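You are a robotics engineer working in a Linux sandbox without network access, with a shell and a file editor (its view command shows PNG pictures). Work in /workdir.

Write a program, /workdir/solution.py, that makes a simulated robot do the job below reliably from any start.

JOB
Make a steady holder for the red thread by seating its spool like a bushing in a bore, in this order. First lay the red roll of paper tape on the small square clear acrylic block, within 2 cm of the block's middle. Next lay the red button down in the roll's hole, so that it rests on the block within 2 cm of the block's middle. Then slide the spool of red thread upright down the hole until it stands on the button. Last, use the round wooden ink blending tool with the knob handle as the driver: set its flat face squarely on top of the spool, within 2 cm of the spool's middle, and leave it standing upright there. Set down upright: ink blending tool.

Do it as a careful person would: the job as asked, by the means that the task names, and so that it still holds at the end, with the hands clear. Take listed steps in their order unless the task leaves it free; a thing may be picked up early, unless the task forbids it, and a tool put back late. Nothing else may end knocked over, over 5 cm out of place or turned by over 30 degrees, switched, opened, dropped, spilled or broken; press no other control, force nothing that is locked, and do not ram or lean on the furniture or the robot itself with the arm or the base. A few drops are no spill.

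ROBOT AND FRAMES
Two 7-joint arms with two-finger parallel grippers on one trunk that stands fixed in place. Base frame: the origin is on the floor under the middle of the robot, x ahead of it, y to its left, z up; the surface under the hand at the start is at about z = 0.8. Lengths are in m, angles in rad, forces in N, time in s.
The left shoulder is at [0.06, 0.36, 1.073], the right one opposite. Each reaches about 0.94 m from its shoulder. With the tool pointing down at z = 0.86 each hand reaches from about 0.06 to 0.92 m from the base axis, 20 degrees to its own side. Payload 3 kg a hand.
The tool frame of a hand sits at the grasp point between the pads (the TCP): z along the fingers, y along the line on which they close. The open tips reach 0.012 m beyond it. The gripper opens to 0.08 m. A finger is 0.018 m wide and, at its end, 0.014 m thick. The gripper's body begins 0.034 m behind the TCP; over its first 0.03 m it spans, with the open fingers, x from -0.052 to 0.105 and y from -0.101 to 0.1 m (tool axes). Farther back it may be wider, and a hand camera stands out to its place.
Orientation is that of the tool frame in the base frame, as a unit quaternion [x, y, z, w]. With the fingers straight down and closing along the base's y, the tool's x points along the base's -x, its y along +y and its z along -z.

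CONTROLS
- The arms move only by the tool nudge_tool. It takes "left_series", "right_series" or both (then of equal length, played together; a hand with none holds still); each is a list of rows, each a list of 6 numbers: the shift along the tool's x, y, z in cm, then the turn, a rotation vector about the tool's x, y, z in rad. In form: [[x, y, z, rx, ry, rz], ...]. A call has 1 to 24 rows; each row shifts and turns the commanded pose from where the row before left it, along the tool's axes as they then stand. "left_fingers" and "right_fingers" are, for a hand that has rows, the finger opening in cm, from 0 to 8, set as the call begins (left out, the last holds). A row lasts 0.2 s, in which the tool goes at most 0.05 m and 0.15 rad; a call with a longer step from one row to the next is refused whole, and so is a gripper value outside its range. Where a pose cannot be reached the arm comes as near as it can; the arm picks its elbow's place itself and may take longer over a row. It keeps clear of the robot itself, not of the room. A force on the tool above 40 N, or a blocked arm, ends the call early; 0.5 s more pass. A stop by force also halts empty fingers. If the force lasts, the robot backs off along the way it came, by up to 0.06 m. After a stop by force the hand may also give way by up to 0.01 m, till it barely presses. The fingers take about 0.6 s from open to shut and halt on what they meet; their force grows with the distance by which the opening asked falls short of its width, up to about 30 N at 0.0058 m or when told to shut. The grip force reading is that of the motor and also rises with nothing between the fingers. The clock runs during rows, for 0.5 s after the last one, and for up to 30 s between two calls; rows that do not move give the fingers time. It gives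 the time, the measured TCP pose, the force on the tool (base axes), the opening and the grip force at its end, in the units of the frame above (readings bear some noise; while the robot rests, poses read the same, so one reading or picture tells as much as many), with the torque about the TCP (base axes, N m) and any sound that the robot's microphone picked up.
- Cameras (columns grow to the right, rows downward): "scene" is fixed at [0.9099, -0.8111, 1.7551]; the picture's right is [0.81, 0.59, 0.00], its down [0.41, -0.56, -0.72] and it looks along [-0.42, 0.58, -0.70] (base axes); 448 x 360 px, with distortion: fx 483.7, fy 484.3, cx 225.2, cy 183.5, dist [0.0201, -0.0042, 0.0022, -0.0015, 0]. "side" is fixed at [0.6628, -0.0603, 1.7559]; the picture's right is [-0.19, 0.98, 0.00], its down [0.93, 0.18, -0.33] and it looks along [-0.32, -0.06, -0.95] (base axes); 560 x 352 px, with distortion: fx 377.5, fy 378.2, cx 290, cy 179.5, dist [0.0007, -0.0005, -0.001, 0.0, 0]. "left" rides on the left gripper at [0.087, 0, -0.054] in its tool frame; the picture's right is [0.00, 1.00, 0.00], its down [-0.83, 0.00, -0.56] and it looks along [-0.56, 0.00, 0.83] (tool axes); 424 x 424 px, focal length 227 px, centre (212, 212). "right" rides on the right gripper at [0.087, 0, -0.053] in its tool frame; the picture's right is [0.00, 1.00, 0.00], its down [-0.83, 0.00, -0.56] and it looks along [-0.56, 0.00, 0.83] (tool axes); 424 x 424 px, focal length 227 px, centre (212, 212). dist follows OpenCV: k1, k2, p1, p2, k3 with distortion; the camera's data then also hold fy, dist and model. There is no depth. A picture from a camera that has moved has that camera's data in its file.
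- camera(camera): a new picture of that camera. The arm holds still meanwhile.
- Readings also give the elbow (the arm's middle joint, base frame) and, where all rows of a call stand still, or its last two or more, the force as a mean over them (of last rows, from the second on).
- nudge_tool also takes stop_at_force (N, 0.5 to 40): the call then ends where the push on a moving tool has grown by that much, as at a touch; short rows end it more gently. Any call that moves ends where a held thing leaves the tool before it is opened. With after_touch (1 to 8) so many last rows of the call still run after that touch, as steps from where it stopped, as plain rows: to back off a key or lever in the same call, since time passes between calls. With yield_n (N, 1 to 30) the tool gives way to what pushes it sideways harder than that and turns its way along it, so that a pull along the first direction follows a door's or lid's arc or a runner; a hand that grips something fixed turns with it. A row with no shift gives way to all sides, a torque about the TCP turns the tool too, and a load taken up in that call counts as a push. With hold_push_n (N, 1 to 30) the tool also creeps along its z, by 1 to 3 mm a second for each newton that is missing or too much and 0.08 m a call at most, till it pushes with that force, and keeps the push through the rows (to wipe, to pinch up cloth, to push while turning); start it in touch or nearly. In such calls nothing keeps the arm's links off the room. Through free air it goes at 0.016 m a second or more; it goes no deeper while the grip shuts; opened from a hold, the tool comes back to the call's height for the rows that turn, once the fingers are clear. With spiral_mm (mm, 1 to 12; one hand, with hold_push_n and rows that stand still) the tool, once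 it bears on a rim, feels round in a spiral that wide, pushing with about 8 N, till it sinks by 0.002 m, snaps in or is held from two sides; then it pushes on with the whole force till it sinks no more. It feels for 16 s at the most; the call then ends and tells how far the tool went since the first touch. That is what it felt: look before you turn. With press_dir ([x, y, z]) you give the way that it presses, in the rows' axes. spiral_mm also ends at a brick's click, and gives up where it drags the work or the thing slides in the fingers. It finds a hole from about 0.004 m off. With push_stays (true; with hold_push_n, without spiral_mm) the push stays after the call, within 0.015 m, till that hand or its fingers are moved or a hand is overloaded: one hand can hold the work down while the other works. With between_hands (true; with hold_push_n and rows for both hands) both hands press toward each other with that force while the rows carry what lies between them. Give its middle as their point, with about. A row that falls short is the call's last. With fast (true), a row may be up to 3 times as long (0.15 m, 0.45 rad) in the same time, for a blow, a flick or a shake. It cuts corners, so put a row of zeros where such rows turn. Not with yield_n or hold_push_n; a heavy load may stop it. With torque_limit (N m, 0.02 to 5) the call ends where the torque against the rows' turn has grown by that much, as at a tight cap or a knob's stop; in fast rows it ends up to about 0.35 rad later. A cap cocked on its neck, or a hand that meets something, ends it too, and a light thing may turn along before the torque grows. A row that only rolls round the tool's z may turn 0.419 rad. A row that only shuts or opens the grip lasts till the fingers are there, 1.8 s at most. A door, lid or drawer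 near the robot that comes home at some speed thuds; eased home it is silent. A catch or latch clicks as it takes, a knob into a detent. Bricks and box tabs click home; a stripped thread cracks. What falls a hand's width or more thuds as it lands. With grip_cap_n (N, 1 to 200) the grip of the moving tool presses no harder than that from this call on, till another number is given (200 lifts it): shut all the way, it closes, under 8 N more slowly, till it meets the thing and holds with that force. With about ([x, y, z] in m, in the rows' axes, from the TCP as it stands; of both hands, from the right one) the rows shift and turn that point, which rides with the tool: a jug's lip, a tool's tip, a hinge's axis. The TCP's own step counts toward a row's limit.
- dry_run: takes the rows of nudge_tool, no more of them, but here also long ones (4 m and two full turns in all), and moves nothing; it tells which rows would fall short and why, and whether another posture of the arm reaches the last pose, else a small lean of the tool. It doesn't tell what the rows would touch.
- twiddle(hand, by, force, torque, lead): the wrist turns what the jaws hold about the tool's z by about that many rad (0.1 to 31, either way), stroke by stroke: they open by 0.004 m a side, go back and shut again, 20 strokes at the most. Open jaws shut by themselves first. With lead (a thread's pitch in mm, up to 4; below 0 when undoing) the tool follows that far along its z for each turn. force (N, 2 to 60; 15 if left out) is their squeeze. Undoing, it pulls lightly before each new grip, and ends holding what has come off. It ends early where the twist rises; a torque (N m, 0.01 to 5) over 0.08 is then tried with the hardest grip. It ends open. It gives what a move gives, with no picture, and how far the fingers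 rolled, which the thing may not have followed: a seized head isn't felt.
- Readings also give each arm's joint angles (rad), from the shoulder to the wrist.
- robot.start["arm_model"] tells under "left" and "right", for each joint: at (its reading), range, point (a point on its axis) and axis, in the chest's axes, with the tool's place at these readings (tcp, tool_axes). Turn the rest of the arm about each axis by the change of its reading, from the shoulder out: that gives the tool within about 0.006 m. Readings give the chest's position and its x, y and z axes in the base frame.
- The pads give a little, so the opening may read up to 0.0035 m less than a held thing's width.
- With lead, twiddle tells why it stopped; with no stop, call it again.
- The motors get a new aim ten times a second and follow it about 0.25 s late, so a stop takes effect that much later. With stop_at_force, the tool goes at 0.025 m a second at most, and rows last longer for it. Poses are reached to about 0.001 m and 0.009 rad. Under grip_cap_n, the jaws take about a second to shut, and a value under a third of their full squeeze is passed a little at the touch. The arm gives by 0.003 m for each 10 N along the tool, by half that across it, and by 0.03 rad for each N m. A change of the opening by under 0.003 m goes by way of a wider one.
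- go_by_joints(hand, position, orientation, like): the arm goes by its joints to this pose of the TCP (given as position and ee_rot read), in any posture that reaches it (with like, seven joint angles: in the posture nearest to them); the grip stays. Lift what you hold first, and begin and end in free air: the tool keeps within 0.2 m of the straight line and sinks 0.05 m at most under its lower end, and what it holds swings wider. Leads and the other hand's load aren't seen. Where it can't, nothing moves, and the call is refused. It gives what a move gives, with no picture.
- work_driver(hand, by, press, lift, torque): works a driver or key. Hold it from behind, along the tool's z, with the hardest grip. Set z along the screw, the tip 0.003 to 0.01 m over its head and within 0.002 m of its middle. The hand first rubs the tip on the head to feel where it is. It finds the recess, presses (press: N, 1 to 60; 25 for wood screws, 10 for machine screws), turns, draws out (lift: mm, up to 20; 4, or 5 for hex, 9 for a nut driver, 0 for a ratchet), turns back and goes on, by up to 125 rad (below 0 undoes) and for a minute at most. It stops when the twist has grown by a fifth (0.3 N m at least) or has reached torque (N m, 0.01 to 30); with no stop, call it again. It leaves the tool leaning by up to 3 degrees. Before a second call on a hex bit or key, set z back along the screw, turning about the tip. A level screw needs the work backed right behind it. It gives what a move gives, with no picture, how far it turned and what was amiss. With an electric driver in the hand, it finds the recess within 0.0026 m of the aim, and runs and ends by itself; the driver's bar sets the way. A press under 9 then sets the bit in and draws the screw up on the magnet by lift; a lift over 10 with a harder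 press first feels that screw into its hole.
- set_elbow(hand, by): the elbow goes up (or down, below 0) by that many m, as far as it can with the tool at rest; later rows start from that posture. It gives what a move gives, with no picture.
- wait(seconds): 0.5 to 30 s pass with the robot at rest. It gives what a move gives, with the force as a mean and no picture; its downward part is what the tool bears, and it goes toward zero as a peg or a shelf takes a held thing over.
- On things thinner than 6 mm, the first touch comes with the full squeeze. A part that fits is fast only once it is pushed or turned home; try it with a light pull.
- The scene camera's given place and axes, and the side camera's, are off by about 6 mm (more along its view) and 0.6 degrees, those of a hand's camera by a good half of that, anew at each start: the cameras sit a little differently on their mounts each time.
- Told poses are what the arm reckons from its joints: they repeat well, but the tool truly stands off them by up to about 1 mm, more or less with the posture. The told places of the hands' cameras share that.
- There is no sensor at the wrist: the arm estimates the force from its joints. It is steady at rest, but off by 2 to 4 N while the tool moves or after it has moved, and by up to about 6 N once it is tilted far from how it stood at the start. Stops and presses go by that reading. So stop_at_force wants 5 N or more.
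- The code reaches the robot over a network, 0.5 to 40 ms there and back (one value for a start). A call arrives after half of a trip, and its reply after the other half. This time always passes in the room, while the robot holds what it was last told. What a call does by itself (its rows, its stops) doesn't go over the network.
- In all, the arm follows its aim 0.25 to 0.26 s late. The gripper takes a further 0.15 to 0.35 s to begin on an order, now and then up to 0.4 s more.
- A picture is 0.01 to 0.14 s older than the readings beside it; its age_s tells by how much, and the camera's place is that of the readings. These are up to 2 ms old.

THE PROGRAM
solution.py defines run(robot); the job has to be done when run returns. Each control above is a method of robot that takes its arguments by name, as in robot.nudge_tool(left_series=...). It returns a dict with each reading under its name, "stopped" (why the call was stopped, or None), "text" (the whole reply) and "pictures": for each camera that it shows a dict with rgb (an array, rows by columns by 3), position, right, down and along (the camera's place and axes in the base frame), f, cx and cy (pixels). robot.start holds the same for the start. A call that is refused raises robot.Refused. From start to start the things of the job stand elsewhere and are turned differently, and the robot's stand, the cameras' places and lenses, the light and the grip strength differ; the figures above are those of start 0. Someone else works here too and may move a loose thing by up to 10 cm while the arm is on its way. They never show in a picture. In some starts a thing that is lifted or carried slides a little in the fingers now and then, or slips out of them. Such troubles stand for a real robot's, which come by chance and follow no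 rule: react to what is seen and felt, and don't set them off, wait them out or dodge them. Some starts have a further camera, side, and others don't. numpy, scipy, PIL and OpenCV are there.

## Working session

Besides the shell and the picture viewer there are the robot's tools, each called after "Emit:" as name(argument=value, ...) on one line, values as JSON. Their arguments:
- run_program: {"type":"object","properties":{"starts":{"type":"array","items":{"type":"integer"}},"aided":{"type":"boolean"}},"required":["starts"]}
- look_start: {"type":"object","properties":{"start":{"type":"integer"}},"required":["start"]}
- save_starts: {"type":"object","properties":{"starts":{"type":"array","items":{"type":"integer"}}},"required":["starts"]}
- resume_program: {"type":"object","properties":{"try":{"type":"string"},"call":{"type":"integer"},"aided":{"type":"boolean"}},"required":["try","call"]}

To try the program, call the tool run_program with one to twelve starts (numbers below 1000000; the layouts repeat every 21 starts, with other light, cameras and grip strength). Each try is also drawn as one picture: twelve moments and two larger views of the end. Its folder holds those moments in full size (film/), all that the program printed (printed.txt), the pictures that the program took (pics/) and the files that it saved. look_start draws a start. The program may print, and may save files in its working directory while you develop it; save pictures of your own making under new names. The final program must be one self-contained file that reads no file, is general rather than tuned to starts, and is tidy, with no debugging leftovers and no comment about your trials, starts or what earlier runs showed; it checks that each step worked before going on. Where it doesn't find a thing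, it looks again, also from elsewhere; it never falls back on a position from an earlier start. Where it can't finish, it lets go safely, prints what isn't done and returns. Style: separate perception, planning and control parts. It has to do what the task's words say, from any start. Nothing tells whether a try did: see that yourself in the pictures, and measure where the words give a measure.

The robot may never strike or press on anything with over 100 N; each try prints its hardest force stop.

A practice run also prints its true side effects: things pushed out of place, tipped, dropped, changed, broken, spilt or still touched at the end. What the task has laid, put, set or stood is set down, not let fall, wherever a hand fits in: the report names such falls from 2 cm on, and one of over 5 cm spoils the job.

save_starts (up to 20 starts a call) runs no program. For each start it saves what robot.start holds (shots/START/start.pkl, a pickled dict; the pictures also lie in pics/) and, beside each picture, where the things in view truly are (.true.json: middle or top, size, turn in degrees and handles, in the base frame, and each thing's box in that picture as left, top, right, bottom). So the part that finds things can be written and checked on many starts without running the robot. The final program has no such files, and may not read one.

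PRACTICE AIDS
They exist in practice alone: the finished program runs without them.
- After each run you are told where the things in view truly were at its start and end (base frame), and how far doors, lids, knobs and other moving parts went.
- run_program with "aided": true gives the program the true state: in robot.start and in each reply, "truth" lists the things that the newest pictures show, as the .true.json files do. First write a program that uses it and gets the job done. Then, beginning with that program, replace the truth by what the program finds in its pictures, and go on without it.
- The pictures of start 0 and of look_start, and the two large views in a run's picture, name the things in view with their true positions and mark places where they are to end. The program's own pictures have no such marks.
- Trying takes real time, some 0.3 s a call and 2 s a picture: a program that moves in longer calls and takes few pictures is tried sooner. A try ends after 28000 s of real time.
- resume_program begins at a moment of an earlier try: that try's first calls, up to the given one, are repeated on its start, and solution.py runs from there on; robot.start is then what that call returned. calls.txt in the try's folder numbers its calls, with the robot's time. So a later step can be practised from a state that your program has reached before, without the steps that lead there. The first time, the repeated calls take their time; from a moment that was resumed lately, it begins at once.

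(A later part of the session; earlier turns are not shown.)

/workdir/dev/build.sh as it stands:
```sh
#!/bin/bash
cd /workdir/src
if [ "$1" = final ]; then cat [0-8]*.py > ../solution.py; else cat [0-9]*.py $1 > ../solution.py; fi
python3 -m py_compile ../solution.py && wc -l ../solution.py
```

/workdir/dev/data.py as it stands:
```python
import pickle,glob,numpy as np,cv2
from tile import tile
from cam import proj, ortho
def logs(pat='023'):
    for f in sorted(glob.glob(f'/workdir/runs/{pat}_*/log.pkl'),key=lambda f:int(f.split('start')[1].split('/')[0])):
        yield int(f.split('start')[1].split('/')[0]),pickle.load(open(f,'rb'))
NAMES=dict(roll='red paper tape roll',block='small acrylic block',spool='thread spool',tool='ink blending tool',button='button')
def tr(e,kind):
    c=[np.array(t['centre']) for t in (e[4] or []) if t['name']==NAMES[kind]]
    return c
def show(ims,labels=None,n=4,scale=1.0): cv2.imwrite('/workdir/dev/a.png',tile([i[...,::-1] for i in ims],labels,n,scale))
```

```bash
cd /workdir; cat src/60_job.py src/90_debug.py
```

```text
# =====================================================================================
# The job
# =====================================================================================

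MOST_TROUBLES = 14
MOST_CORRECTIONS = 12
CENTRED = 0.45 * MM      # how far the spool may be off the middle of the hole by the arm's reckoning
SEEN_CENTRED = 0.9 * MM  # and by a picture
ON_PLACE = 12 * MM       # how far a thing may be off the middle of what it stands on


@dataclass(frozen=True)
class Step:
    """act brings a thing to its place; check raises Misplaced unless it is there."""
    shape: Shape
    words: str
    act: callable
    check: callable


class Job:
    """The four steps, and what to do when one of them goes wrong."""

    def __init__(self, robot):
        self.bench = Bench(robot)
        self.steps = (Step(ROLL, "lay the tape roll on the block", self.lay_roll, self.check_roll),
                      Step(BUTTON, "lay the red button in the roll's hole", self.lay_button, self.check_button),
                      Step(SPOOL, "slide the spool into the roll's hole", self.seat_spool, self.check_spool),
                      Step(TOOL, "stand the blending tool on the spool", self.stand_tool, self.check_tool))
        self.acted = 0    # how many steps have been carried out
        self.checked = 0  # how many of them have been seen to hold
        self.spool_gap = None  # between the spool's foot and the button

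    # ----- shared by the steps -----

    def placed(self, shape):
        """A thing that an earlier step has placed."""
        if shape not in self.bench.things:
            raise Misplaced(shape, "has gone from its place")
        return self.bench.things[shape]

    def make_room(self, shape):
        """Set aside what belongs above a thing but is already on or beside the block."""
        bench = self.bench
        for later in reversed(SHAPES[SHAPES.index(shape) + 1:]):
            if later in bench.things and gap(bench.things[later].foot, bench.block) < BLOCK_SIDE:
                bench.set_aside(later)

    def views_of(self, arm, place, point):
        """Views of the point to which a load is to go, taken one by one as they are needed."""
        for pose in aiming_vantages(arm.reach, point, place, arm.load, self.bench.others(arm.load.shape)):
            yield self.bench.look_from(arm, pose)

    def fetch_for(self, shape, support_shape):
        """Bring a thing beside its support and see that again; gives the arm, its pose there and the support."""
        bench = self.bench
        self.make_room(shape)
        arm, place = bench.fetch(shape, self.placed(support_shape).top)
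        known = self.placed(support_shape)
        for view in self.views_of(arm, place, known.top):
            support = fit(view, known, 10, bench.others(support_shape))
            if support.score >= support_shape.least_score:
                bench.note(support)
                return arm, place, support
        raise Misplaced(support_shape, "is no longer in its place")

    def inspect(self, shape, foot):
        """Measure a thing that should stand on a point; gives it and the views."""
        bench = self.bench
        guess = bench.things.get(shape, Body(shape, foot))
        body, views = bench.measure(bench.arm_to_see(foot, exactly=True), guess)
        if body is None:
            bench.lose(guess)
            raise Misplaced(shape, "does not stand where it was set")
        if gap(body.foot, foot) > ON_PLACE or body.slant > 2 * UPRIGHT:
            raise Misplaced(shape, "is off its place")
        return body, views

    # ----- the steps -----

    def lay_roll(self):
        bench = self.bench
        block = bench.find_block()
        self.make_room(ROLL)
        arm, place = bench.fetch(ROLL, block)
        views = self.views_of(arm, place, block)
        if not any(found.score > 0.6 for view in views for found in search_blocks(view, block, 15 * MM)):
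            raise Trouble("the block is no longer in its place")
        bench.release(arm, bench.set_down(arm, place, block))

    def check_roll(self):
        roll = self.inspect(ROLL, self.bench.block)[0]
        if abs(roll.foot[2] - self.bench.block[2]) > 6 * MM:
            raise Misplaced(ROLL, "does not have the block under it")

    def lay_button(self):
        """The fingers do not fit into the hole, so the button is let go with their tips at its rim."""
        arm, place, roll = self.fetch_for(BUTTON, ROLL)
        over_tips = tip_depth(place.lean) + (place.axes @ arm.load.foot)[2]
        self.bench.bring(arm, place, roll.top + UP * (over_tips + 1.5 * MM))
        self.bench.let_go(arm, BUTTON)

    def check_button(self):
        """The button is glossy, so a highlight may hide its colour in any one view."""
        bench = self.bench
        roll = self.placed(ROLL)
        arm = bench.arm_to_see(roll.top, exactly=True)
        pose = overhead_vantage(arm.reach, roll.top, arm.aim.heading, bench.safe_height(arm))
        views = (bench.look_from(arm, pose.moved(aside * pose.axes[:, 1])) for aside in (0.0, 25 * MM, -25 * MM))
        button = Body(BUTTON, roll.foot, score=1.0)
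        if not any(button_in_hole(view, fit(view, roll, others=[button])) for view in views):
            bench.lose(button)
            raise Misplaced(BUTTON, "does not lie flat in the roll's hole")
        bench.note(button)

    def seat_spool(self):
        """Lower the spool as far as it goes without force, and anew while it is off the middle."""
        bench = self.bench
        arm, place, roll = self.fetch_for(SPOOL, ROLL)
        bench.set_down(arm, place, roll.top)
        for _ in range(MOST_CORRECTIONS):
            if arm.carried[0].foot[2] < roll.top[2] - 8 * MM:
                break
            if gap(arm.carried[0].foot, roll.top) < CENTRED:
                seen, spool = fit_landed(arm.look(), roll, bench.others(ROLL))
                if gap(spool.foot, seen.top) < SEEN_CENTRED and spool.slant < 2 * UPRIGHT:
                    break
                arm.take(spool.moved(roll.foot - seen.foot))
                if spool.slant >= 2 * UPRIGHT:
                    place = squared(place, arm.load)
                    bench.set_down(arm, place, roll.top, 4 * MM)
                    continue
            arm.hop(SETTLE_GAIN * at_height(roll.top - arm.carried[0].foot, 0.0))
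        if gap(arm.carried[0].foot, roll.top) > SEEN_CENTRED:
            raise Trouble("the spool could not be centred on the roll's hole")
        bench.release(arm, arm.carried[0])

    def check_spool(self):
        bench = self.bench
        spool, views = self.inspect(SPOOL, self.placed(ROLL).top)
        roll, spool = fit_stack(views, self.placed(ROLL), spool)
        bench.note(roll)
        bench.note(spool)
        if gap(spool.foot, roll.foot) > 1.2 * MM or spool.slant > UPRIGHT:
            raise Misplaced(SPOOL, "does not stand upright in the middle of the roll's hole")
        self.spool_gap = spool.foot[2] - roll.foot[2] - BUTTON.height - 2 * CONTACT_GAP

    def stand_tool(self):
        arm, place, spool = self.fetch_for(TOOL, SPOOL)
        self.bench.release(arm, self.bench.set_down(arm, place, spool.top))

    def check_tool(self):
        top = self.placed(SPOOL).top
        try:
            tool = self.inspect(TOOL, top)[0]
        except Misplaced:
            self.check_spool()  # it may have tipped under the tool
            raise
        if abs(tool.foot[2] - top[2]) > 5 * MM:
            raise Misplaced(TOOL, "does not have the spool under it")

    # ----- running them -----

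    def go_on(self):
        while self.checked < len(self.steps):
            step = self.steps[self.checked]
            if self.acted == self.checked:
                step.act()
                self.acted += 1
            step.check()
            self.checked += 1

    def take_stock(self, trouble):
        """A step whose check has failed is done again; one that is only in doubt is checked again."""
        if isinstance(trouble, Slipped):
            self.bench.lose(trouble.body)
        if isinstance(trouble, Misplaced):
            index = SHAPES.index(trouble.shape)
            if index == self.checked:
                self.acted = index
            self.checked = index

    def work(self):
        for _ in range(MOST_TROUBLES):
            try:
                self.bench.put_back()
                if not self.bench.surveys:
                    self.bench.survey(0, (ROLL, SPOOL, TOOL, BUTTON), block=True)
                return self.go_on()
            except Trouble as trouble:
                print("Trouble:", trouble)
                self.take_stock(trouble)

    def withdraw(self):
        """Set down whatever is still held and take both hands clear."""
        for action in (self.bench.put_back, self.bench.park):
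            try:
                action()
            except Trouble as trouble:
                print("Trouble:", trouble)

    def report(self):
        missing = [step.words for step in self.steps[self.checked:]]
        if self.checked > 2 and self.spool_gap > 3 * MM:
            missing.insert(0, f"the spool does not stand on the button: it stopped in the roll's hole "
                              f"about {self.spool_gap / MM:.0f} mm above it and was not forced")
        for words in missing:
            print("Not done:", words)
        if not missing:
            print("The thread holder is built.")


def run(robot):
    job = Job(robot)
    try:
        job.work()
    except Exception as error:  # whatever went wrong, the hands have to let go and clear
        print("Giving up:", repr(error))
    job.withdraw()
    job.report()


# ---- debug shim ----
import pickle, traceback, functools, time as _time
_LOG = []
_OUT = open('debug.txt', 'w', buffering=1); _print = print
def print(*a, **k):
    _print(*a, file=_OUT)
    if a and isinstance(a[0], str) and not a[0].startswith('  '): _print(*a)
_SHORT = {'red paper tape roll': 'roll', 'small acrylic block': 'block', 'thread spool': 'spool', 'ink blending tool': 'tool', 'button': 'btn'}
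_STACK = []
class _Spy:
    def __init__(s, robot):
        s._r = robot; s.start = robot.start; s.Refused = robot.Refused; s.last = robot.start; s.n = 0; s.seen = {}
    def _truth(s, r):
        for t in r.get('truth') or []:
            if t['name'] in _SHORT:
                k = _SHORT[t['name']]; c = np.array(t['centre'])
                if k == 'btn':
                    old = s.seen.setdefault('btns', [])
                    if not any(np.linalg.norm(c - o) < 0.0015 for o in old): old.append(c); print('      TRUE btn', c, t['tilt'])
                elif k not in s.seen or np.linalg.norm(s.seen[k][0] - c) > 0.0005 or s.seen[k][1] != t['tilt']:
                    s.seen[k] = (c, t['tilt']); print('      TRUE', k, c, t['tilt'])
    def nudge_tool(s, **kw):
        s.n += 1
        r = s.last = s._r.nudge_tool(**kw); side = 'left' if 'left_series' in kw else 'right'
        print(f"    {s.n} {'/'.join(_STACK[-2:])} {side[0]} rows {len(kw[side+'_series'])} t {r['time']} p {r[side+'_position']} F {r[side+'_contact_force']} w {r[side+'_width']}", (r['stopped'] or '')[:150], *[f'{k}={v}' for k, v in r.items() if 'sound' in k or 'heard' in k])
        return r
    def camera(s, camera):
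        s.n += 1
        r = s._r.camera(camera=camera)
        _LOG.append((f"{s.n} {'/'.join(_STACK[-3:-1])}", camera, r['pictures'][camera], {k: v for k, v in s.last.items() if k not in ('pictures', 'truth')}, r.get('truth'), _CTX()))
        print(f'    {s.n} pic {len(_LOG)-1}'); s._truth(r)
        if _BENCH and camera in _BENCH[0].arms:
            arm = _BENCH[0].arms[camera]
            for b in arm.carried:
                for t in r.get('truth') or []:
                    d = np.array(t['centre']) - b.middle
                    if t['name'] in _SHORT and np.linalg.norm(d) < 0.015: print('  HAND', b.shape.name, 'true-believed (tool mm)', (d @ arm.axes * 1000).round(1), 'tilt', t['tilt'])
        return r
    def __getattr__(s, k):
        f = getattr(s._r, k)
        def g(**kw):
            s.n += 1; r = f(**kw); print('   ', s.n, k, r.get('stopped'))
            if 'left_position' in r: s.last = r
            return r
        return g
def _fmt(v):
    if isinstance(v, Body): return f'{v.shape.name}{(v.foot*1000).round(1).tolist()}' + ('' if v.axis[2] > 0.99999 else f'ax{v.axis.round(3).tolist()}') + f's{v.score:.2f}'
    if isinstance(v, Block): return f'block{(v.middle*1000).round().tolist()}s{v.score:.2f}'
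    if isinstance(v, Pose): return f'pose{(v.position*1000).round(1).tolist()}h{v.heading:.2f}l{v.lean:.2f}'
    if isinstance(v, Transfer): return f'{v.side} {_fmt(v.pick)} {_fmt(v.place)}'
    if isinstance(v, Arm): return v.side
    if isinstance(v, View): return 'view'
    if isinstance(v, (list, tuple)): return '[' + ', '.join(_fmt(x) for x in v[:5]) + ']'
    if isinstance(v, np.ndarray): return str((v*1000).round(1).tolist()) if v.size < 7 else 'arr'
    return str(v)
def _wrap(f, name, show=True):
    @functools.wraps(f)
    def g(*a, **k):
        _STACK.append(name)
        try:
            r = f(*a, **k)
        except Trouble as t:
            print('  !!', name, t); raise
        finally:
            _STACK.pop()
        if show and 'rank_blocks' not in _STACK: print('  >', name, _fmt(r), (a[0].error * 1000).round(1) if isinstance(a[0], Camera) else '')
        return r
    return g
_BENCH = []
def _CTX():
    if not _BENCH: return None
    b = _BENCH[0]
    pack = lambda x: (x.shape.name, x.foot, x.axis, x.score)
    return dict(told={s: (a.camera.told_place, a.camera.told_axes) for s, a in b.arms.items()}, error={s: a.camera.error.copy() for s, a in b.arms.items()}, cal={s: a.camera.calibrated for s, a in b.arms.items()},
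                things=[pack(x) for x in b.things.values()], carried={s: [pack(x) for x in a.carried] for s, a in b.arms.items()})
_init = Bench.__init__
def _binit(s, r): _init(s, r); _BENCH[:] = [s]
Bench.__init__ = _binit
for _n in ('rank', 'rank_blocks', 'triangulate', 'recognise', 'button_in_hole', 'plan_transfer', 'search_blocks', 'fit_load', 'fit_landed', 'plan_righting', 'fit_stack', 'plan_relay'):
    if _n in globals(): globals()[_n] = _wrap(globals()[_n], _n)
for _c, _quiet in ((Job, ('views_of', 'placed')), (Bench, ('others', 'safe_height', 'explained', 'note', 'follow_lead', 'go', 'use', 'look_from', 'spots_for', 'plan', 'arm_to_see', 'views_round', 'look_past_load'))):
    for _n, _f in list(vars(_c).items()):
        if callable(_f) and not _n.startswith('_') and _n not in _quiet: setattr(_c, _n, _wrap(_f, _n))
for _n in ('settle', 'lower', 'set_opening', 'look'): setattr(Arm, _n, _wrap(getattr(Arm, _n), _n, False))
Camera.calibrate = _wrap(Camera.calibrate, 'camcal')
_run = run
def run(robot):
    t0 = _time.process_time()
    _work = Job.work
    def work(s):
        try: _work(s)
        except Exception: print(traceback.format_exc()); raise
    Job.work = work
    try:
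        _run(_Spy(robot))
    except Exception:
        traceback.print_exc(); print(traceback.format_exc())
    print('cpu', round(_time.process_time() - t0))
    pickle.dump(_LOG, open('log.pkl', 'wb'))
```

```bash
cd /workdir; cat src/20_perception.py
```

```text
# =====================================================================================
# Perception
# =====================================================================================

BRIGHTNESS_WEIGHT = 0.1  # shadows change the brightness, so it counts for less than the hue
MISFIT_WEIGHTS = np.array([1.0, 1.0, 2.0])
OVERSAMPLING = 4
SEARCH_TILE = 32         # px
UPRIGHT = 0.045          # the slant up to which a thing counts as upright
CONTACT_GAP = 0.35 * MM  # between the outlines of things that touch
SQUARE_5 = np.ones((5, 5), np.uint8)
PERCHES = (0.0, 7 * MM, 14 * MM, 29 * MM)  # heights over the table at which a fallen thing is tried


class Camera:
    """A hand camera and its mount, which is refined from sightings of things at rest."""

    MOUNT_DOUBT = np.array([4 * MM] * 3 + [0.007] * 3)
    SIGHTING_DOUBT = 0.25  # px

    def __init__(self, picture, tcp, tool_axes):
        axes = np.column_stack([picture[key] for key in ("right", "down", "along")])
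        self.told_place = tool_axes.T @ (np.asarray(picture["position"]) - tcp)
        self.told_axes = Rotation.from_matrix(tool_axes.T @ axes).as_matrix()
        self.focal = picture["f"]
        self.centre = np.array([picture["cx"], picture["cy"]]) - 0.5
        self.error = np.zeros(6)  # shift and turn of the mount in the tool frame
        self.calibrated = False

    def frame(self, tcp, tool_axes):
        turn = Rotation.from_rotvec(self.error[3:]).as_matrix()
        return tcp + tool_axes @ (self.told_place + self.error[:3]), tool_axes @ turn @ self.told_axes

    def calibrate(self, sightings):
        """Fit the mount to (view, body) sightings of one thing; False if they do not agree."""
        marks = [(view, view.project(body.top)) for view, body in sightings]
        top = np.mean([body.top for _, body in sightings], axis=0)
        before = self.error

        def misses(unknowns):
            self.error = unknowns[:6] * self.MOUNT_DOUBT
            point = top + MM * np.append(unknowns[6:], 0)
            off = [(view.project(point) - pixel) / self.SIGHTING_DOUBT for view, pixel in marks]
            return np.concatenate(off + [unknowns[:6]])

        fit = least_squares(misses, np.zeros(8))
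        agree = np.abs(misses(fit.x)).max() < 4
        if not agree:
            self.error = before
        return agree


@dataclass
class View:
    """A picture of a hand camera, with the hand's pose, opening and load when it was taken."""
    rgb: np.ndarray
    camera: Camera
    tcp: np.ndarray
    tool_axes: np.ndarray
    opening: float
    carried: list

    @property
    def eye(self):
        return self.camera.frame(self.tcp, self.tool_axes)[0]

    def project(self, points):
        eye, axes = self.camera.frame(self.tcp, self.tool_axes)
        local = (points - eye) @ axes
        return self.camera.focal * local[..., :2] / np.maximum(local[..., 2:], 10 * MM) + self.camera.centre

    def cast(self, pixel, z):
        """The point at height z that a pixel shows, or None if its ray does not go down to z."""
        eye, axes = self.camera.frame(self.tcp, self.tool_axes)
        ray = axes @ np.append((pixel - self.camera.centre) / self.camera.focal, 1.0)
        return eye + ray * (z - eye[2]) / ray[2] if ray[2] < -0.2 else None

    def shows(self, point):
        column, row = np.round(self.project(point)).astype(int)
        rows, columns = self.free.shape
        return 0 <= row < rows and 0 <= column < columns and bool(self.free[row, column])

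    @cached_property
    def free(self):
        """1 where the hand is not in the way."""
        mask = np.ones(self.rgb.shape[:2], np.uint8)
        pad = (2 if self.camera.calibrated else 6) * MM
        inner = self.opening / 2
        parts = [[(x, y, -34 * MM + pad) for x in (-0.1, 32 * MM) for y in (-0.1, 0.1)]]
        for side in (-1, 1):
            corners = [(inner - pad, 13 * MM + pad), (inner + 14 * MM + pad, 13 * MM + pad),
                       (inner - pad, -34 * MM), (inner + 30 * MM + pad, -34 * MM)]
            parts.append([(x, side * y, z) for x in (-10 * MM - pad, 10 * MM + pad) for y, z in corners])
        for part in parts:
            pixels = self.project(self.tcp + np.array(part) @ self.tool_axes.T)
            cv2.fillConvexPoly(mask, cv2.convexHull(np.round(pixels).astype(np.int32)), 0)
        return mask

    @cached_property
    def colours(self):
        """Per pixel green / red, blue / red and weighted log brightness, balanced on the table."""
        red, green, blue = cv2.split(cv2.GaussianBlur(self.rgb.astype(np.float32), (0, 0), 0.6) + 4)
        hue = np.dstack([green / red, blue / red]).clip(0, 1.3)
        wooden = (hue[..., 0] > 0.68) & (hue[..., 1] < np.minimum(0.85, hue[..., 0] - 0.07)) & (self.free > 0)
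        if wooden.mean() > 0.1:
            hue *= np.array(TABLE[:2]) / np.median(hue[wooden], axis=0)
        return np.dstack([hue, BRIGHTNESS_WEIGHT * np.log(red / np.median(red))]).astype(np.float32)

    def from_above(self, layer, points):
        """A picture layer looked up at a grid of points; beyond the picture it is zero."""
        pixels = self.project(points).astype(np.float32)
        return cv2.remap(layer, pixels[..., 0], pixels[..., 1], cv2.INTER_LINEAR)


def level_grid(centre, half_side, step, turn=0.0):
    """Points of a level square round centre; rows advance along the compass angle turn."""
    offsets = step * np.arange(-round(half_side / step), round(half_side / step) + 1)
    return centre + offsets[:, None, None] * level(turn) + offsets[None, :, None] * level(turn + np.pi / 2)


def colour_code(colour):
    return np.array([colour[0], colour[1], BRIGHTNESS_WEIGHT * np.log(colour[2])], np.float32)


def visible_bands(view, body):
    """A body's bands as (pixel points, colour), in the order in which they cover each other."""
    ring = body.ring(1.0, 0.0) - body.foot
    outline = body.shape.outline
    rings = view.project(np.array([body.point(MM * h) + MM * r * ring for r, h, _ in outline]))
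    eye_height = (view.eye - body.foot) @ body.axis / MM
    bands = []
    for index, ((r0, h0, _), (r1, h1, colour)) in enumerate(zip(outline, outline[1:])):
        if h0 != h1 or (r0 > r1) == (eye_height > h0):
            bands.append((abs((h0 + h1) / 2 - eye_height), max(r0, r1), index, colour))
    return [(rings[index:index + 2].reshape(-1, 2), colour) for _, _, index, colour in sorted(bands, reverse=True)]


def paint(bands, corner, size):
    """For each colour, the share of each pixel that it covers in a window of the picture."""
    palette = sorted({colour for _, colour in bands})
    canvas = np.zeros((size[1] * OVERSAMPLING, size[0] * OVERSAMPLING), np.uint8)
    for points, colour in bands:
        fine = np.round(((points - corner + 0.5) * OVERSAMPLING - 0.5) * 16).astype(np.int32)
        cv2.fillConvexPoly(canvas, cv2.convexHull(fine), palette.index(colour) + 1, shift=4)
    shares = [cv2.resize((canvas == index + 1).astype(np.float32), tuple(size), interpolation=cv2.INTER_AREA)
              for index in range(len(palette))]
    return palette, np.dstack(shares)


def window(layer, corner, size):
    """A part of a picture layer; beyond the picture it is zero."""
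    shift = np.array([[1, 0, -corner[0]], [0, 1, -corner[1]]], np.float32)
    return cv2.warpAffine(layer, shift, tuple(size), flags=cv2.INTER_NEAREST)


class Template:
    """How a stack of bodies, the lowest first, and a narrow border round it should look in a view.

    Pixels that the hand or other bodies take up are left out.
    """

    def __init__(self, view, stack, others=()):
        self.view = view
        points = np.vstack([points for body in stack for points, _ in visible_bands(view, body)])
        points = points.clip(-100, np.array(view.free.shape[::-1]) + 100)
        border = int(np.clip(5 * MM * view.camera.focal / np.linalg.norm(stack[-1].middle - view.eye), 4, 7))
        self.corner = np.floor(points.min(axis=0)).astype(int) - border
        self.size = np.ceil(points.max(axis=0)).astype(int) + border + 1 - self.corner
        palette, shares = self.draw(stack)
        self.colours = np.array([colour_code(colour) for colour in palette + [TABLE]])
        self.cover = shares.sum(axis=2)
        self.mask = cv2.distanceTransform((self.cover < 0.5).astype(np.uint8), cv2.DIST_L2, 3) <= border
        self.seen = self.mask & (window(view.free, self.corner, self.size) > 0)
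        solid = shares[..., [colour != HOLLOW for colour in palette]].sum(axis=2)
        for other in [*others, *view.carried]:
            if all(other.shape is not body.shape for body in stack):
                cover = paint(visible_bands(view, other), self.corner, self.size)[1].sum(axis=2)
                taken = cv2.dilate(cover, SQUARE_5) > 0.1
                if other.middle[2] < stack[0].middle[2]:
                    taken &= cv2.erode(solid, SQUARE_5) < 0.9
                self.seen &= ~taken

    def draw(self, stack):
        bands = [band for body in stack for band in visible_bands(self.view, body)]
        palette, shares = paint(bands, self.corner, self.size)
        self.shares = cv2.GaussianBlur(np.dstack([shares, 1 - shares.sum(axis=2)]), (0, 0), 1.0)
        return palette, shares

    def samples(self):
        return self.shares[self.seen], window(self.view.colours, self.corner, self.size)[self.seen]

    def adopt_colours(self):
        """Take each part's colour from the picture, so that only the outline is compared."""
        shares, found = self.samples()
        pull = 3 * np.eye(len(self.colours))
        self.colours = np.linalg.solve(shares.T @ shares + pull, shares.T @ found + pull @ self.colours)

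    def misfit(self, stack):
        """What is left of the picture when the best colouring of a slightly moved stack is taken from it."""
        self.draw(stack)
        shares, found = self.samples()
        colours = np.linalg.solve(shares.T @ shares + 0.1 * np.eye(shares.shape[1]), shares.T @ found)
        return ((shares @ colours - found) * MISFIT_WEIGHTS).ravel()

    def best_shift(self, reach, mask):
        """The shift in px, up to reach, at which the template is most like the picture, and that likeness."""
        scene = window(self.view.colours, self.corner - reach, self.size + 2 * reach)
        scene[window(self.view.free, self.corner - reach, self.size + 2 * reach) == 0] = self.colours[-1]
        likeness = cv2.matchTemplate(scene, (self.shares @ self.colours).astype(np.float32),
                                     cv2.TM_CCOEFF_NORMED, mask=mask.astype(np.uint8))
        likeness = np.nan_to_num(likeness, posinf=0, neginf=0)
        row, column = np.unravel_index(likeness.argmax(), likeness.shape)
        shift = np.array([column, row], float) - reach
        if 0 < min(row, column) and max(row, column) < 2 * reach:
            for axis, (before, peak, after) in enumerate((likeness[row, column - 1:column + 2],
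                                                          likeness[row - 1:row + 2, column])):
                shift[axis] += 0.5 * (after - before) / max(2 * peak - before - after, 1e-6)
        return shift, likeness[row, column]

    def score(self):
        """Likeness of the picture to the thing's own colours, marked down if it is too faint."""
        shares, found = self.samples()
        around = shares[:, -1] > 0.9
        if around.sum() < 10 or self.cover[self.seen].sum() < 0.4 * self.cover.sum():
            return 0.0
        expected = shares @ np.vstack([self.colours[:-1], np.median(found[around], axis=0)])
        expected, found = expected - expected.mean(axis=0), found - found.mean(axis=0)
        shared = np.sum(expected * found)
        strength = shared / np.sum(expected ** 2)
        likeness = shared / np.sqrt(np.sum(expected ** 2) * np.sum(found ** 2) + 1e-9)
        return float(likeness * np.clip(strength / 0.45, 0, 1))


def shifted(view, body, shift):
    """The body slid at its height so that its picture moves by shift px."""
    middle = view.cast(view.project(body.middle) + shift, body.middle[2])
    return body if middle is None else body.moved(middle - body.middle)


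def fit(view, guess, reach=8, others=()):
    """The guess slid at its height to where it fits the view best, with its score."""
    body = guess
    for round_ in range(4):
        template = Template(view, [body], others)
        if template.seen.sum() < 30:
            return replace(body, score=0.0)
        if round_:
            template.adopt_colours()
        body = shifted(view, body, template.best_shift(2 if round_ else reach, template.seen)[0])
    return replace(body, score=Template(view, [body], others).score())


def align(view, body, others=()):
    """A lying body turned and slid to where it fits the view best."""
    for step in (0.2, 0.1, 0.05) if body.lying else ():
        fits = [fit(view, body.turned(angle * UP), 3, others) for angle in (-step, 0, step)]
        body = max(fits, key=lambda found: found.score)
    return body


def in_work_area(point):
    return all(low < value < high for value, (low, high) in zip(point, WORK_AREA))


def search(view, shape, lying=False):
    """Wherever in a view the shape seems to stand or lie on the table, the best match first."""
    rows, columns = view.free.shape
    warmest = min(colour[1] for _, _, colour in shape.outline[1:])
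    warm = (view.colours[..., 1] < 0.3 * warmest + 0.7 * TABLE[1]) & (view.free > 0)
    promising = cv2.dilate(warm.astype(np.uint8), np.ones((2 * SEARCH_TILE,) * 2))
    hits = []
    for row, column, stance in product(range(SEARCH_TILE // 2, rows, SEARCH_TILE),
                                       range(SEARCH_TILE // 2, columns, SEARCH_TILE), resting(shape, lying)):
        if not promising[row, column]:
            continue
        middle = view.cast(np.array([column, row]), stance.middle[2])
        if middle is None or not in_work_area(middle) or np.linalg.norm(middle - view.eye) > 0.65:
            continue
        guess = stance.moved(middle - stance.middle)
        template = Template(view, [guess])
        shift, likeness = template.best_shift(SEARCH_TILE // 2 + 1, template.mask)
        if likeness > 0.45:
            hits.append(replace(shifted(view, guess, shift), score=likeness))
    hits.sort(key=lambda hit: -hit.score)
    return [align(view, body) for body in distinct(fit(view, hit, reach=3) for hit in hits[:40])[:6]]


def distinct(bodies):
    """The bodies by falling score, without repeats of one place."""
    kept = []
    for body in sorted(bodies, key=lambda body: -body.score):
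        if all(gap(body.middle, other.middle) > 15 * MM for other in kept):
            kept.append(body)
    return kept


@dataclass(frozen=True)
class Block:
    """The clear block: the middle of its top face and how well it matched."""
    middle: np.ndarray
    score: float


def block_scores(view, points, step):
    """For each point of a level grid, how clearly a square of the block's size dims the ground there."""
    light = np.log(view.from_above(view.rgb.astype(np.float32).mean(axis=2), points) + 4)
    light = cv2.morphologyEx(light, cv2.MORPH_CLOSE, np.ones((round(7 * MM / step),) * 2))
    layers = np.dstack([light, view.from_above(view.colours, points)[..., :2],
                        view.from_above(view.free.astype(np.float32), points)])
    inner, outer, third = (round(length / step) for length in
                           (BLOCK_SIDE / 2 - 3 * MM, BLOCK_SIDE / 2 + 6 * MM, BLOCK_SIDE / 3))
    sides = []
    for axis in (0, 1):
        strips = cv2.blur(layers, (third | 1, 3) if axis == 0 else (3, third | 1))
        for side in (-1, 1):
            inside, outside = (np.roll(strips, side * distance, axis) for distance in (inner, outer))
            dimming = outside[..., 0] - inside[..., 0]
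            tint = np.abs(outside[..., 1:3] - inside[..., 1:3]).max(axis=2)
            clear = np.minimum((0.9 - dimming) / 0.3, (0.2 - tint) / 0.08)
            edge = np.minimum(np.tanh(dimming / 0.13), clear).clip(-0.5, 1)
            edge *= np.minimum(inside[..., 3], outside[..., 3]) > 0.99
            sides.append(sum(np.roll(edge, along, 1 - axis) for along in (-third, 0, third)) / 3)
    total = 0.7 * np.mean(sides, axis=0) + 0.3 * np.min(sides, axis=0)
    total[:outer], total[-outer:], total[:, :outer], total[:, -outer:] = 0, 0, 0, 0
    return cv2.GaussianBlur(total, (0, 0), 1.0)


def search_blocks(view, centre, half_side, step=1.5 * MM):
    """Wherever round centre the clear block seems to lie, the best match first."""
    found = []
    for turn in np.radians(np.arange(0, 90, 7.5)):
        points = level_grid(at_height(centre, TABLE_Z + BLOCK_HEIGHT / 2), half_side + BLOCK_SIDE, step, turn)
        scores = block_scores(view, points, step)
        peaks = (scores >= cv2.dilate(scores, np.ones((15, 15)))) & (scores > 0.3)
        found += [Block(point, float(score)) for point, score in zip(points[peaks], scores[peaks])
                  if in_work_area(point) and gap(point, centre) <= half_side]
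    return distinct(found)


def rank(views, shape, fallen=False):
    """Likely places of a thing, the best first, judged by all the views that show them.

    A thing that has fallen may also lie on its side, or on top of something else.
    """
    def judged(lead):
        scores = [fit(view, lead, reach=5).score for view in views
                  if view.shows(lead.middle) and np.linalg.norm(lead.middle - view.eye) < 0.55]
        scores = [score for score in scores if score > 0]
        return replace(lead, score=(sum(scores) + 0.5) / (len(scores) + 1))

    leads = []
    for view, lying in product(views, (False, True) if fallen else (False,)):
        for body in search(view, shape, lying):
            ray = view.eye - body.middle
            leads += [judged(body.moved(ray * rise / ray[2])) for rise in (PERCHES if fallen else (0.0,))
                      if body.score > 0.5]
    return [lead for lead in distinct(leads) if lead.score > 0.5]


def rank_blocks(views):
    """Likely places of the clear block, the best first, judged by the best two views of each."""
    found = [search_blocks(view, view.cast(view.camera.centre, TABLE_Z), 0.35, 2 * MM) for view in views]
    leads = []
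    for lead in distinct(sum(found, [])):
        scores = sorted(max([block.score for block in blocks if gap(block.middle, lead.middle) < 20 * MM], default=0.3)
                        for blocks in found)
        leads.append(replace(lead, score=float(np.mean(scores[-2:]))))
    return [lead for lead in distinct(leads) if lead.score > 0.45]


def triangulate(views, guess, others=()):
    """The body placed in all three directions from views of different sides; None if they disagree."""
    body = align(views[0], fit(views[0], guess, 14, others), others) if guess.lying else guess
    for first in (True, False):
        fits = [fit(view, body, 14 if first else 4, others) for view in views]
        rays = [found.middle - view.eye for view, found in zip(views, fits)]
        sideways = [AXES - np.outer(ray, ray) / (ray @ ray) for ray in rays]
        middle = np.linalg.solve(sum(sideways), sum(flat @ view.eye for flat, view in zip(sideways, views)))
        score = float(np.mean([found.score for found in fits]))
        if np.linalg.norm(middle - body.middle) > 40 * MM or score < 0.3:
            return None
        body = replace(body.moved(middle - body.middle), score=score)
        if first and body.shape is not BUTTON:
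            body = polish(views, [body], slides(0, AXES) + tilts(0, body.across), others)[0]
            body = body.turned(-body.tilt) if body.slant < UPRIGHT else body
    miss = max(np.linalg.norm(flat @ (middle - view.eye)) for flat, view in zip(sideways, views))
    return body if may_rest(body) and miss < 1.5 * MM and body.score >= body.shape.least_score else None


def may_rest(body):
    """Whether a thing could stay where it seems to be: neither in the air nor half fallen."""
    highest = TABLE_Z + PERCHES[-1] + (SPOOL.height if body.shape is TOOL else 0.0)
    return body.ground < highest + 5 * MM and not 0.6 < body.slant < 1.2


def polish(views, stack, freedoms, others=()):
    """A stack of bodies moved by least squares to where its drawing matches the views best.

    Each freedom names a body by its index, and a shift and a turn of one small step.
    """
    def nudged(amounts):
        bodies = list(stack)
        for amount, (index, shift, turn) in zip(amounts, freedoms):
            bodies[index] = bodies[index].moved(amount * shift).turned(amount * turn)
        return bodies

    def misfit(amounts):
        return np.concatenate([template.misfit(nudged(amounts)) for template in templates])

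    amounts = np.zeros(len(freedoms))
    for _ in range(12):
        templates = [Template(view, nudged(amounts), others) for view in views]
        slopes = np.column_stack([misfit(amounts + step) - misfit(amounts - step) for step in np.eye(len(amounts))]) / 2
        left = misfit(amounts)
        weights = (1 + (left / 0.1) ** 2) ** -0.5
        change = np.linalg.lstsq(slopes * weights[:, None], -left * weights, rcond=None)[0].clip(-5, 5)
        amounts += 1.4 * change
        if np.abs(change).max() < 0.1:
            break
    return nudged(amounts)


def slides(index, directions):
    return [(index, 0.3 * MM * direction, np.zeros(3)) for direction in directions]


def tilts(index, axes):
    return [(index, np.zeros(3), 0.015 * axis) for axis in axes]


def swings(index, body):
    """Tilts of a held body round the place at which it is gripped."""
    lever = body.middle - body.point(body.shape.grip_height)
    return [(index, np.cross(turn, lever), turn) for _, _, turn in tilts(index, body.across)]


def clutter_round(view, body):
    """Points near a thing where something other than the bare table shows."""
    points = level_grid(at_height(body.middle, body.ground + 3 * MM), 70 * MM, 2 * MM)
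    own = paint(visible_bands(view, body), np.zeros(2), view.free.shape[::-1])[1].sum(axis=2)
    seen = view.from_above(view.free * (cv2.dilate(own, np.ones((7, 7))) == 0), points) > 0
    hue = view.from_above(view.colours, points)[..., :2]
    return points[seen & (np.abs(hue - TABLE[:2]).max(axis=2) > 0.17)]


def recognise(view, guess, others):
    """The thing at the guessed place or, if it has been moved, near it; None if it does not show."""
    body = fit(view, guess, 14, others)
    if body.score >= guess.shape.least_score:
        return body
    leads = [fit(view, lead, 3, others) for lead in search(view, guess.shape) if gap(lead.foot, guess.foot) < 0.16]
    return next((lead for lead in distinct(leads) if lead.score >= guess.shape.least_score), None)


def fit_landed(view, roll, others):
    """The roll and the held spool that has touched down on it, as one view shows them together.

    The touch tells how far the spool has slid down in the fingers, the picture how it has swung.
    """
    spool = view.carried[0]
    spool = spool.moved(UP * (roll.top[2] + CONTACT_GAP - spool.foot[2]))
    return polish([view], [roll, spool], slides(0, AXES[:2]) + slides(1, AXES[:2]) + swings(1, spool), others)


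def fit_stack(views, support, body):
    """The exact place of a support, and the exact place and tilt of what stands on it."""
    return polish(views, [support, body], slides(0, AXES[:2]) + slides(1, AXES) + tilts(1, body.across))


def button_in_hole(view, roll):
    """Whether a view from straight above shows the button lying flat in the roll's hole."""
    points = level_grid(roll.point(BUTTON.height), 14 * MM, 0.5 * MM)
    offsets = points - roll.point(BUTTON.height)
    red = (view.from_above(view.colours, points)[..., 0] < 0.66) & (np.linalg.norm(offsets, axis=2) < 13 * MM)
    share = red.sum() * (0.5 * MM) ** 2 / (np.pi * BUTTON.radius ** 2)
    return share > 0.7 and np.linalg.norm(offsets[red].mean(axis=0)) < 4 * MM
```

```bash
cd /workdir; dev/build.sh; ls runs/042_start111 runs/042_start112; cat runs/042_start110/printed.txt; head -30 runs/042_start111/calls.txt | cut -c1-200; cat dev/lib.py; cat dev/t6.py
```

```text
1765 ../solution.py
runs/042_start111:
calls.txt
film
film.png
pics
printed.txt
solution.py

runs/042_start112:
calls.txt
film
film.png
pics
printed.txt
solution.py
Trouble: the tape roll slipped out of the fingers
Trouble: the red button could not be picked up
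Not done: the spool does not stand on the button: it stopped in the roll's hole about 11 mm above it and was not forced
1 1.9 s nudge_tool
2 4.1 s nudge_tool
3 4.1 s camera
4 4.2 s camera
5 6.1 s nudge_tool
6 8.1 s nudge_tool
7 8.1 s camera
8 8.1 s camera
9 10.1 s nudge_tool
10 12.0 s nudge_tool
11 12.1 s camera
12 12.1 s camera
13 36.1 s nudge_tool
14 38.7 s nudge_tool
15 38.7 s camera
16 43.3 s nudge_tool
17 43.3 s camera
18 48.7 s nudge_tool
19 50.4 s nudge_tool
20 50.4 s camera
21 57.0 s nudge_tool
22 60.7 s nudge_tool
23 60.7 s camera
24 63.3 s nudge_tool
25 63.4 s camera
26 65.8 s nudge_tool
27 65.8 s camera
28 68.4 s nudge_tool
29 68.4 s camera
30 71.2 s nudge_tool
import glob,sys,types
src=''.join(open(f).read() for f in sorted(glob.glob('/workdir/src/[0-8]*.py')))
S=types.ModuleType('S'); sys.modules['S']=S; exec(compile(src,'solution','exec'),S.__dict__)
from data import *
from scipy.spatial.transform import Rotation as Rot
np.set_printoptions(precision=2,suppress=True,linewidth=200)
SH=dict(roll=S.ROLL,button=S.BUTTON,spool=S.SPOOL,tool=S.TOOL)
def views(log):
    cams={}; out=[]
    for e in log:
        c=e[1]
        if c not in('left','right'): out.append(None); continue
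        p=np.array(e[3][c+'_position']); R=Rot.from_quat(e[3][c+'_ee_rot']).as_matrix()
        if c not in cams: cams[c]=S.Camera(e[2],p,R)
        out.append(S.View(e[2]['rgb'],cams[c],p,R,e[3][c+'_width'],[]))
    return out,cams
def overlay(v,bodies,k=3,box=None):
    im=cv2.resize(v.rgb,None,fx=k,fy=k,interpolation=cv2.INTER_CUBIC)
    lab=np.zeros(im.shape[:2],np.uint8)
    for b in bodies:
        pal={}
        for pts,col in S.visible_bands(v,b):
            cv2.fillConvexPoly(lab,cv2.convexHull(np.round(((pts+.5)*k-.5)*16).astype(np.int32)),pal.setdefault(col,len(pal)+1),shift=4)
    e=(lab!=np.roll(lab,1,0))|(lab!=np.roll(lab,1,1)); yy,xx=np.mgrid[:e.shape[0],:e.shape[1]]
    im[e&((yy+xx)%6<3)]=(0,255,0)
    f=cv2.resize(v.free,None,fx=k,fy=k,interpolation=cv2.INTER_NEAREST); im[(f!=np.roll(f,1,0))|(f!=np.roll(f,1,1))]=(0,0,255)
    if box: im=im[box[1]*k:box[3]*k,box[0]*k:box[2]*k]
    return im
BYNAME={s.name:s for s in vars(S).values() if isinstance(s,S.Shape)}
def load(run):
    """(tag, view, things, truth) with the calibration of that moment"""
    import copy
    log=pickle.load(open(glob.glob(f'/workdir/runs/{run}*/log.pkl')[0],'rb')); out=[]
    for e in log:
        c=e[1]; p=np.array(e[3][c+'_position']); R=Rot.from_quat(e[3][c+'_ee_rot']).as_matrix()
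        cam=S.Camera(e[2],p,R); cam.error=e[5]['error'][c]; cam.calibrated=e[5]['cal'][c]
        if 'told' in e[5]: cam.told_place,cam.told_axes=e[5]['told'][c]
        mk=lambda x:S.Body(BYNAME[x[0]],x[1],x[2],x[3])
        v=S.View(e[2]['rgb'],cam,p,R,e[3][c+'_width'],[mk(x) for x in e[5]['carried'][c]])
        out.append((e[0],v,{x[0]:mk(x) for x in e[5]['things']},e[4]))
    return out
def true(truth,kind,near=None):
    c=[t for t in truth or [] if t['name']==NAMES[kind]]
    if near is not None: c.sort(key=lambda t:S.gap(t['centre'],near))
    return (np.array(c[0]['centre']),c[0]['tilt']) if c else (None,None)
def around(v,p,h=70,k=3,bodies=()):
    c=np.round(v.project(p)).astype(int).clip(h,424-h)
    return overlay(v,bodies,k,(c[0]-h,c[1]-h,c[0]+h,c[1]+h))
from lib import *
import json
shoulders=dict(left=S.Reach(np.array([.06,.36,1.073]),-1.),right=S.Reach(np.array([.06,-.36,1.073]),1.))
for s in range(21):
    d=json.load(open(glob.glob(f'/workdir/shots/{s}/pics/*right*.true.json')[0]))['things']
    g=lambda n:[np.array(t['centre']) for t in d if t['name']==n]
    b=g(NAMES['block'])[0]; btn=max(g('button'),key=lambda c:np.linalg.norm(c[:2]-b[:2]-[-.157,-.192]))
    B={k:S.Body(SH[k],S.at_height(btn if k=='button' else g(NAMES[k])[0],.8)) for k in SH}
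    out=[]
    for k,z in (('roll',.814),('button',.830),('spool',.8284),('tool',.8714)):
        p=S.plan_transfer(shoulders,B[k],S.at_height(b,z),[x for n,x in B.items() if n!=k and S.gap(x.foot,b)>.01])
        if p: out.append(f"{k} {p.side[0]} l{p.place.lean} h{p.pick.heading-shoulders[p.side].bearing(B[k].foot):.1f}/{p.place.heading-shoulders[p.side].bearing(b):.1f} c{1000*min(.099,S.clearance(S.hand_points(p.pick,SH[k].grip_width+.016),[x for n,x in B.items() if n!=k])):.0f}")
        else: out.append(k+' NONE')
        B[k]=S.Body(SH[k],S.at_height(b,z))
    print(s,' | '.join(out))
```

Emit:
run_program(starts=[110,111,112], aided=true)

```text
start 110: the program ran to its end; ended at 1223 s after 750 calls; force stops 0; side effects: none; picture: runs/043_start110/film.png
truly, at the start (base frame, m): red paper tape roll middle [0.449, -0.205, 0.807], turned 91.0 degrees; small acrylic block middle [0.612, -0.058, 0.809], turned -75.0 degrees; button middle [0.493, -0.133, 0.802], turned 178.0 degrees; thread spool middle [0.467, 0.376, 0.821], turned -129.0 degrees; ink blending tool middle [0.441, -0.08, 0.832], turned 130.0 degrees; large acrylic block middle [0.555, 0.225, 0.806], turned -82.0 degrees; white background card middle [0.57, 0.35, 0.8], turned -94.0 degrees; button middle [0.455, -0.25, 0.802], turned -90.0 degrees; medium silver snowflake middle [0.627, -0.048, 0.804], turned -88.0 degrees; white card panel middle [0.668, -0.055, 0.804], turned -129.0 degrees; large silver snowflake middle [0.684, -0.084, 0.804], turned -33.0 degrees; grid paper pad middle [0.674, -0.061, 0.802], turned -90.0 degrees; cream note card middle [0.655, 0.225, 0.8], turned -87.0 degrees; small silver snowflake middle [0.669, -0.017, 0.804], turned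 -67.0 degrees; art brush middle [0.515, 0.57, 0.805], turned -88.0 degrees; teal sparkle pen middle [0.527, -0.415, 0.806], turned 92.0 degrees
truly, at the end (base frame, m): red paper tape roll middle [0.614, -0.06, 0.822], turned 154.0 degrees; small acrylic block middle [0.613, -0.058, 0.809], turned -75.0 degrees; button middle [0.614, -0.059, 0.816], turned 171.0 degrees; thread spool middle [0.614, -0.06, 0.85], turned 102.0 degrees; ink blending tool middle [0.615, -0.059, 0.904], turned 47.0 degrees; art brush middle [0.515, 0.57, 0.805], turned -88.0 degrees; fine-tip glue bottle middle [0.455, -0.45, 0.812], turned -90.0 degrees; die press crank middle [0.647, -0.695, 0.926], turned to 0.0 degrees (shut 0.0, open 1440.0); glue nozzle middle [0.495, -0.45, 0.812], turned -90.0 degrees; medium snowflake die middle [0.545, -0.575, 0.8], turned -90.0 degrees; gold glitter card middle [0.545, -0.68, 0.8], turned -86.0 degrees; teal pen cap middle [0.529, -0.47, 0.806], turned 92.0 degrees; red square card middle [0.545, -0.785, 0.8], turned -93.0 degrees; silver pen cap middle [0.569, -0.474, 0.806], turned 95.0 degrees; teal sparkle pen middle [0.527, -0.415, 0.806], turned 92.0 degrees; gold pen cap middle [0.608, -0.477, 0.806], turned 98.0 degrees
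truly, parts that move: third advent drawer slides from 0 (shut) to 92 (open) mm: 0 at the start, 0 to 0 on the way, 0 at the end; second advent drawer slides from 0 (shut) to 92 (open) mm: 0 at the start, 0 to 0 on the way, 0 at the end; star punch button slides from 0 (shut) to 8 (open) mm: -0 at the start, -0 to -0 on the way, -0 at the end; die press crank turns from 0 (shut) to 1440 (open) degrees: 0 at the start, 0 to 0 on the way, 0 at the end
Trouble: the tape roll slipped out of the fingers
Trouble: the red button could not be picked up
Trouble: the red button could not be picked up
Trouble: the red button could not be picked up
Not done: the spool does not stand on the button: it stopped in the roll's hole about 11 mm above it and was not forced
cpu 59

start 111: the program ran to its end; ended at 361 s after 184 calls; force stops 0; side effects: none; picture: runs/043_start111/film.png
truly, at the start (base frame, m): red paper tape roll middle [0.317, -0.061, 0.807], turned 175.0 degrees; small acrylic block middle [0.612, -0.058, 0.809], turned -75.0 degrees; button middle [0.274, -0.264, 0.802], turned 49.0 degrees; thread spool middle [0.362, 0.291, 0.821], turned -41.0 degrees; ink blending tool middle [0.389, 0.189, 0.832], turned 159.0 degrees; large acrylic block middle [0.555, 0.225, 0.806], turned -82.0 degrees; white background card middle [0.57, 0.35, 0.8], turned -94.0 degrees; medium silver snowflake middle [0.627, -0.047, 0.804], turned -88.0 degrees; large silver snowflake middle [0.684, -0.084, 0.804], turned -33.0 degrees; white card panel middle [0.668, -0.055, 0.804], turned -129.0 degrees; grid paper pad middle [0.674, -0.061, 0.802], turned -90.0 degrees; small silver snowflake middle [0.669, -0.017, 0.804], turned -67.0 degrees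; cream note card middle [0.655, 0.225, 0.8], turned -87.0 degrees; button middle [0.455, -0.25, 0.802], turned -90.0 degrees; noel stamp middle [0.735, 0.32, 0.813], turned -100.0 degrees; aqua snowflake middle [0.782, -0.228, 0.817], turned -77.0 degrees
truly, at the end (base frame, m): red paper tape roll middle [0.614, -0.061, 0.822], turned 48.0 degrees; small acrylic block middle [0.613, -0.058, 0.809], turned -75.0 degrees; button middle [0.613, -0.062, 0.816], turned -7.0 degrees; thread spool middle [0.615, -0.06, 0.85], turned -160.0 degrees; ink blending tool middle [0.615, -0.06, 0.904], turned -142.0 degrees; art brush middle [0.515, 0.57, 0.805], turned -88.0 degrees; fine-tip glue bottle middle [0.455, -0.45, 0.812], turned -90.0 degrees; die press crank middle [0.647, -0.695, 0.926], turned to 0.0 degrees (shut 0.0, open 1440.0); glue nozzle middle [0.495, -0.45, 0.812], turned -90.0 degrees; medium snowflake die middle [0.545, -0.575, 0.8], turned -90.0 degrees; gold glitter card middle [0.545, -0.68, 0.8], turned -86.0 degrees; teal pen cap middle [0.529, -0.47, 0.806], turned 92.0 degrees; red square card middle [0.545, -0.785, 0.8], turned -93.0 degrees; powdered gift tag middle [0.6, 0.65, 0.8], turned -96.0 degrees; silver pen cap middle [0.569, -0.474, 0.806], turned 95.0 degrees; teal sparkle pen middle [0.527, -0.414, 0.806], turned 92.0 degrees
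truly, parts that move: third advent drawer slides from 0 (shut) to 92 (open) mm: 0 at the start, 0 to 0 on the way, 0 at the end; second advent drawer slides from 0 (shut) to 92 (open) mm: 0 at the start, 0 to 0 on the way, 0 at the end; die press crank turns from 0 (shut) to 1440 (open) degrees: 0 at the start, 0 to 0 on the way, 0 at the end
Trouble: the tape roll slipped out of the fingers
Not done: the spool does not stand on the button: it stopped in the roll's hole about 11 mm above it and was not forced
cpu 35

start 112: the program ran to its end; ended at 1037 s after 539 calls; force stops 0; side effects: none; picture: runs/043_start112/film.png
truly, at the start (base frame, m): red paper tape roll middle [0.598, 0.025, 0.807], turned 89.0 degrees; small acrylic block middle [0.862, 0.042, 0.809], turned -75.0 degrees; button middle [0.57, -0.231, 0.802], turned 48.0 degrees; thread spool middle [0.627, 0.212, 0.821], turned -163.0 degrees; ink blending tool middle [0.536, 0.088, 0.832], turned -68.0 degrees; button middle [0.705, -0.15, 0.802], turned -90.0 degrees; fine-tip glue bottle middle [0.705, -0.35, 0.812], turned -90.0 degrees; glue nozzle middle [0.745, -0.35, 0.812], turned -90.0 degrees; teal sparkle pen middle [0.777, -0.315, 0.806], turned 92.0 degrees; silver sparkle pen middle [0.814, -0.318, 0.806], turned 95.0 degrees; teal pen cap middle [0.779, -0.37, 0.806], turned 92.0 degrees; gold sparkle pen middle [0.851, -0.322, 0.806], turned 98.0 degrees; large acrylic block middle [0.805, 0.325, 0.806], turned -82.0 degrees; silver pen cap middle [0.819, -0.374, 0.806], turned 95.0 degrees; wax picker middle [0.885, -0.297, 0.804], turned -3.0 degrees; gold pen cap middle [0.858, -0.377, 0.806], turned 98.0 degrees
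truly, at the end (base frame, m): red paper tape roll middle [0.862, 0.041, 0.822], turned -128.0 degrees; small acrylic block middle [0.863, 0.042, 0.809], turned -75.0 degrees; button middle [0.86, 0.042, 0.816], turned -104.0 degrees; thread spool middle [0.862, 0.041, 0.85], turned 10.0 degrees; ink blending tool middle [0.534, 0.081, 0.832], turned 144.0 degrees
Trouble: the thread spool is no longer in its place
Trouble: the thread spool is no longer in its place
Trouble: the thread spool is no longer in its place
Trouble: the thread spool is no longer in its place
Trouble: the thread spool is no longer in its place
Trouble: the thread spool is no longer in its place
Trouble: the thread spool is no longer in its place
Trouble: the thread spool is no longer in its place
Trouble: the thread spool is no longer in its place
Trouble: the thread spool is no longer in its place
Trouble: the thread spool is no longer in its place
Trouble: the thread spool is no longer in its place
Trouble: the thread spool is no longer in its place
Trouble: the thread spool is no longer in its place
Not done: slide the spool into the roll's hole
Not done: stand the blending tool on the spool
cpu 54
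```

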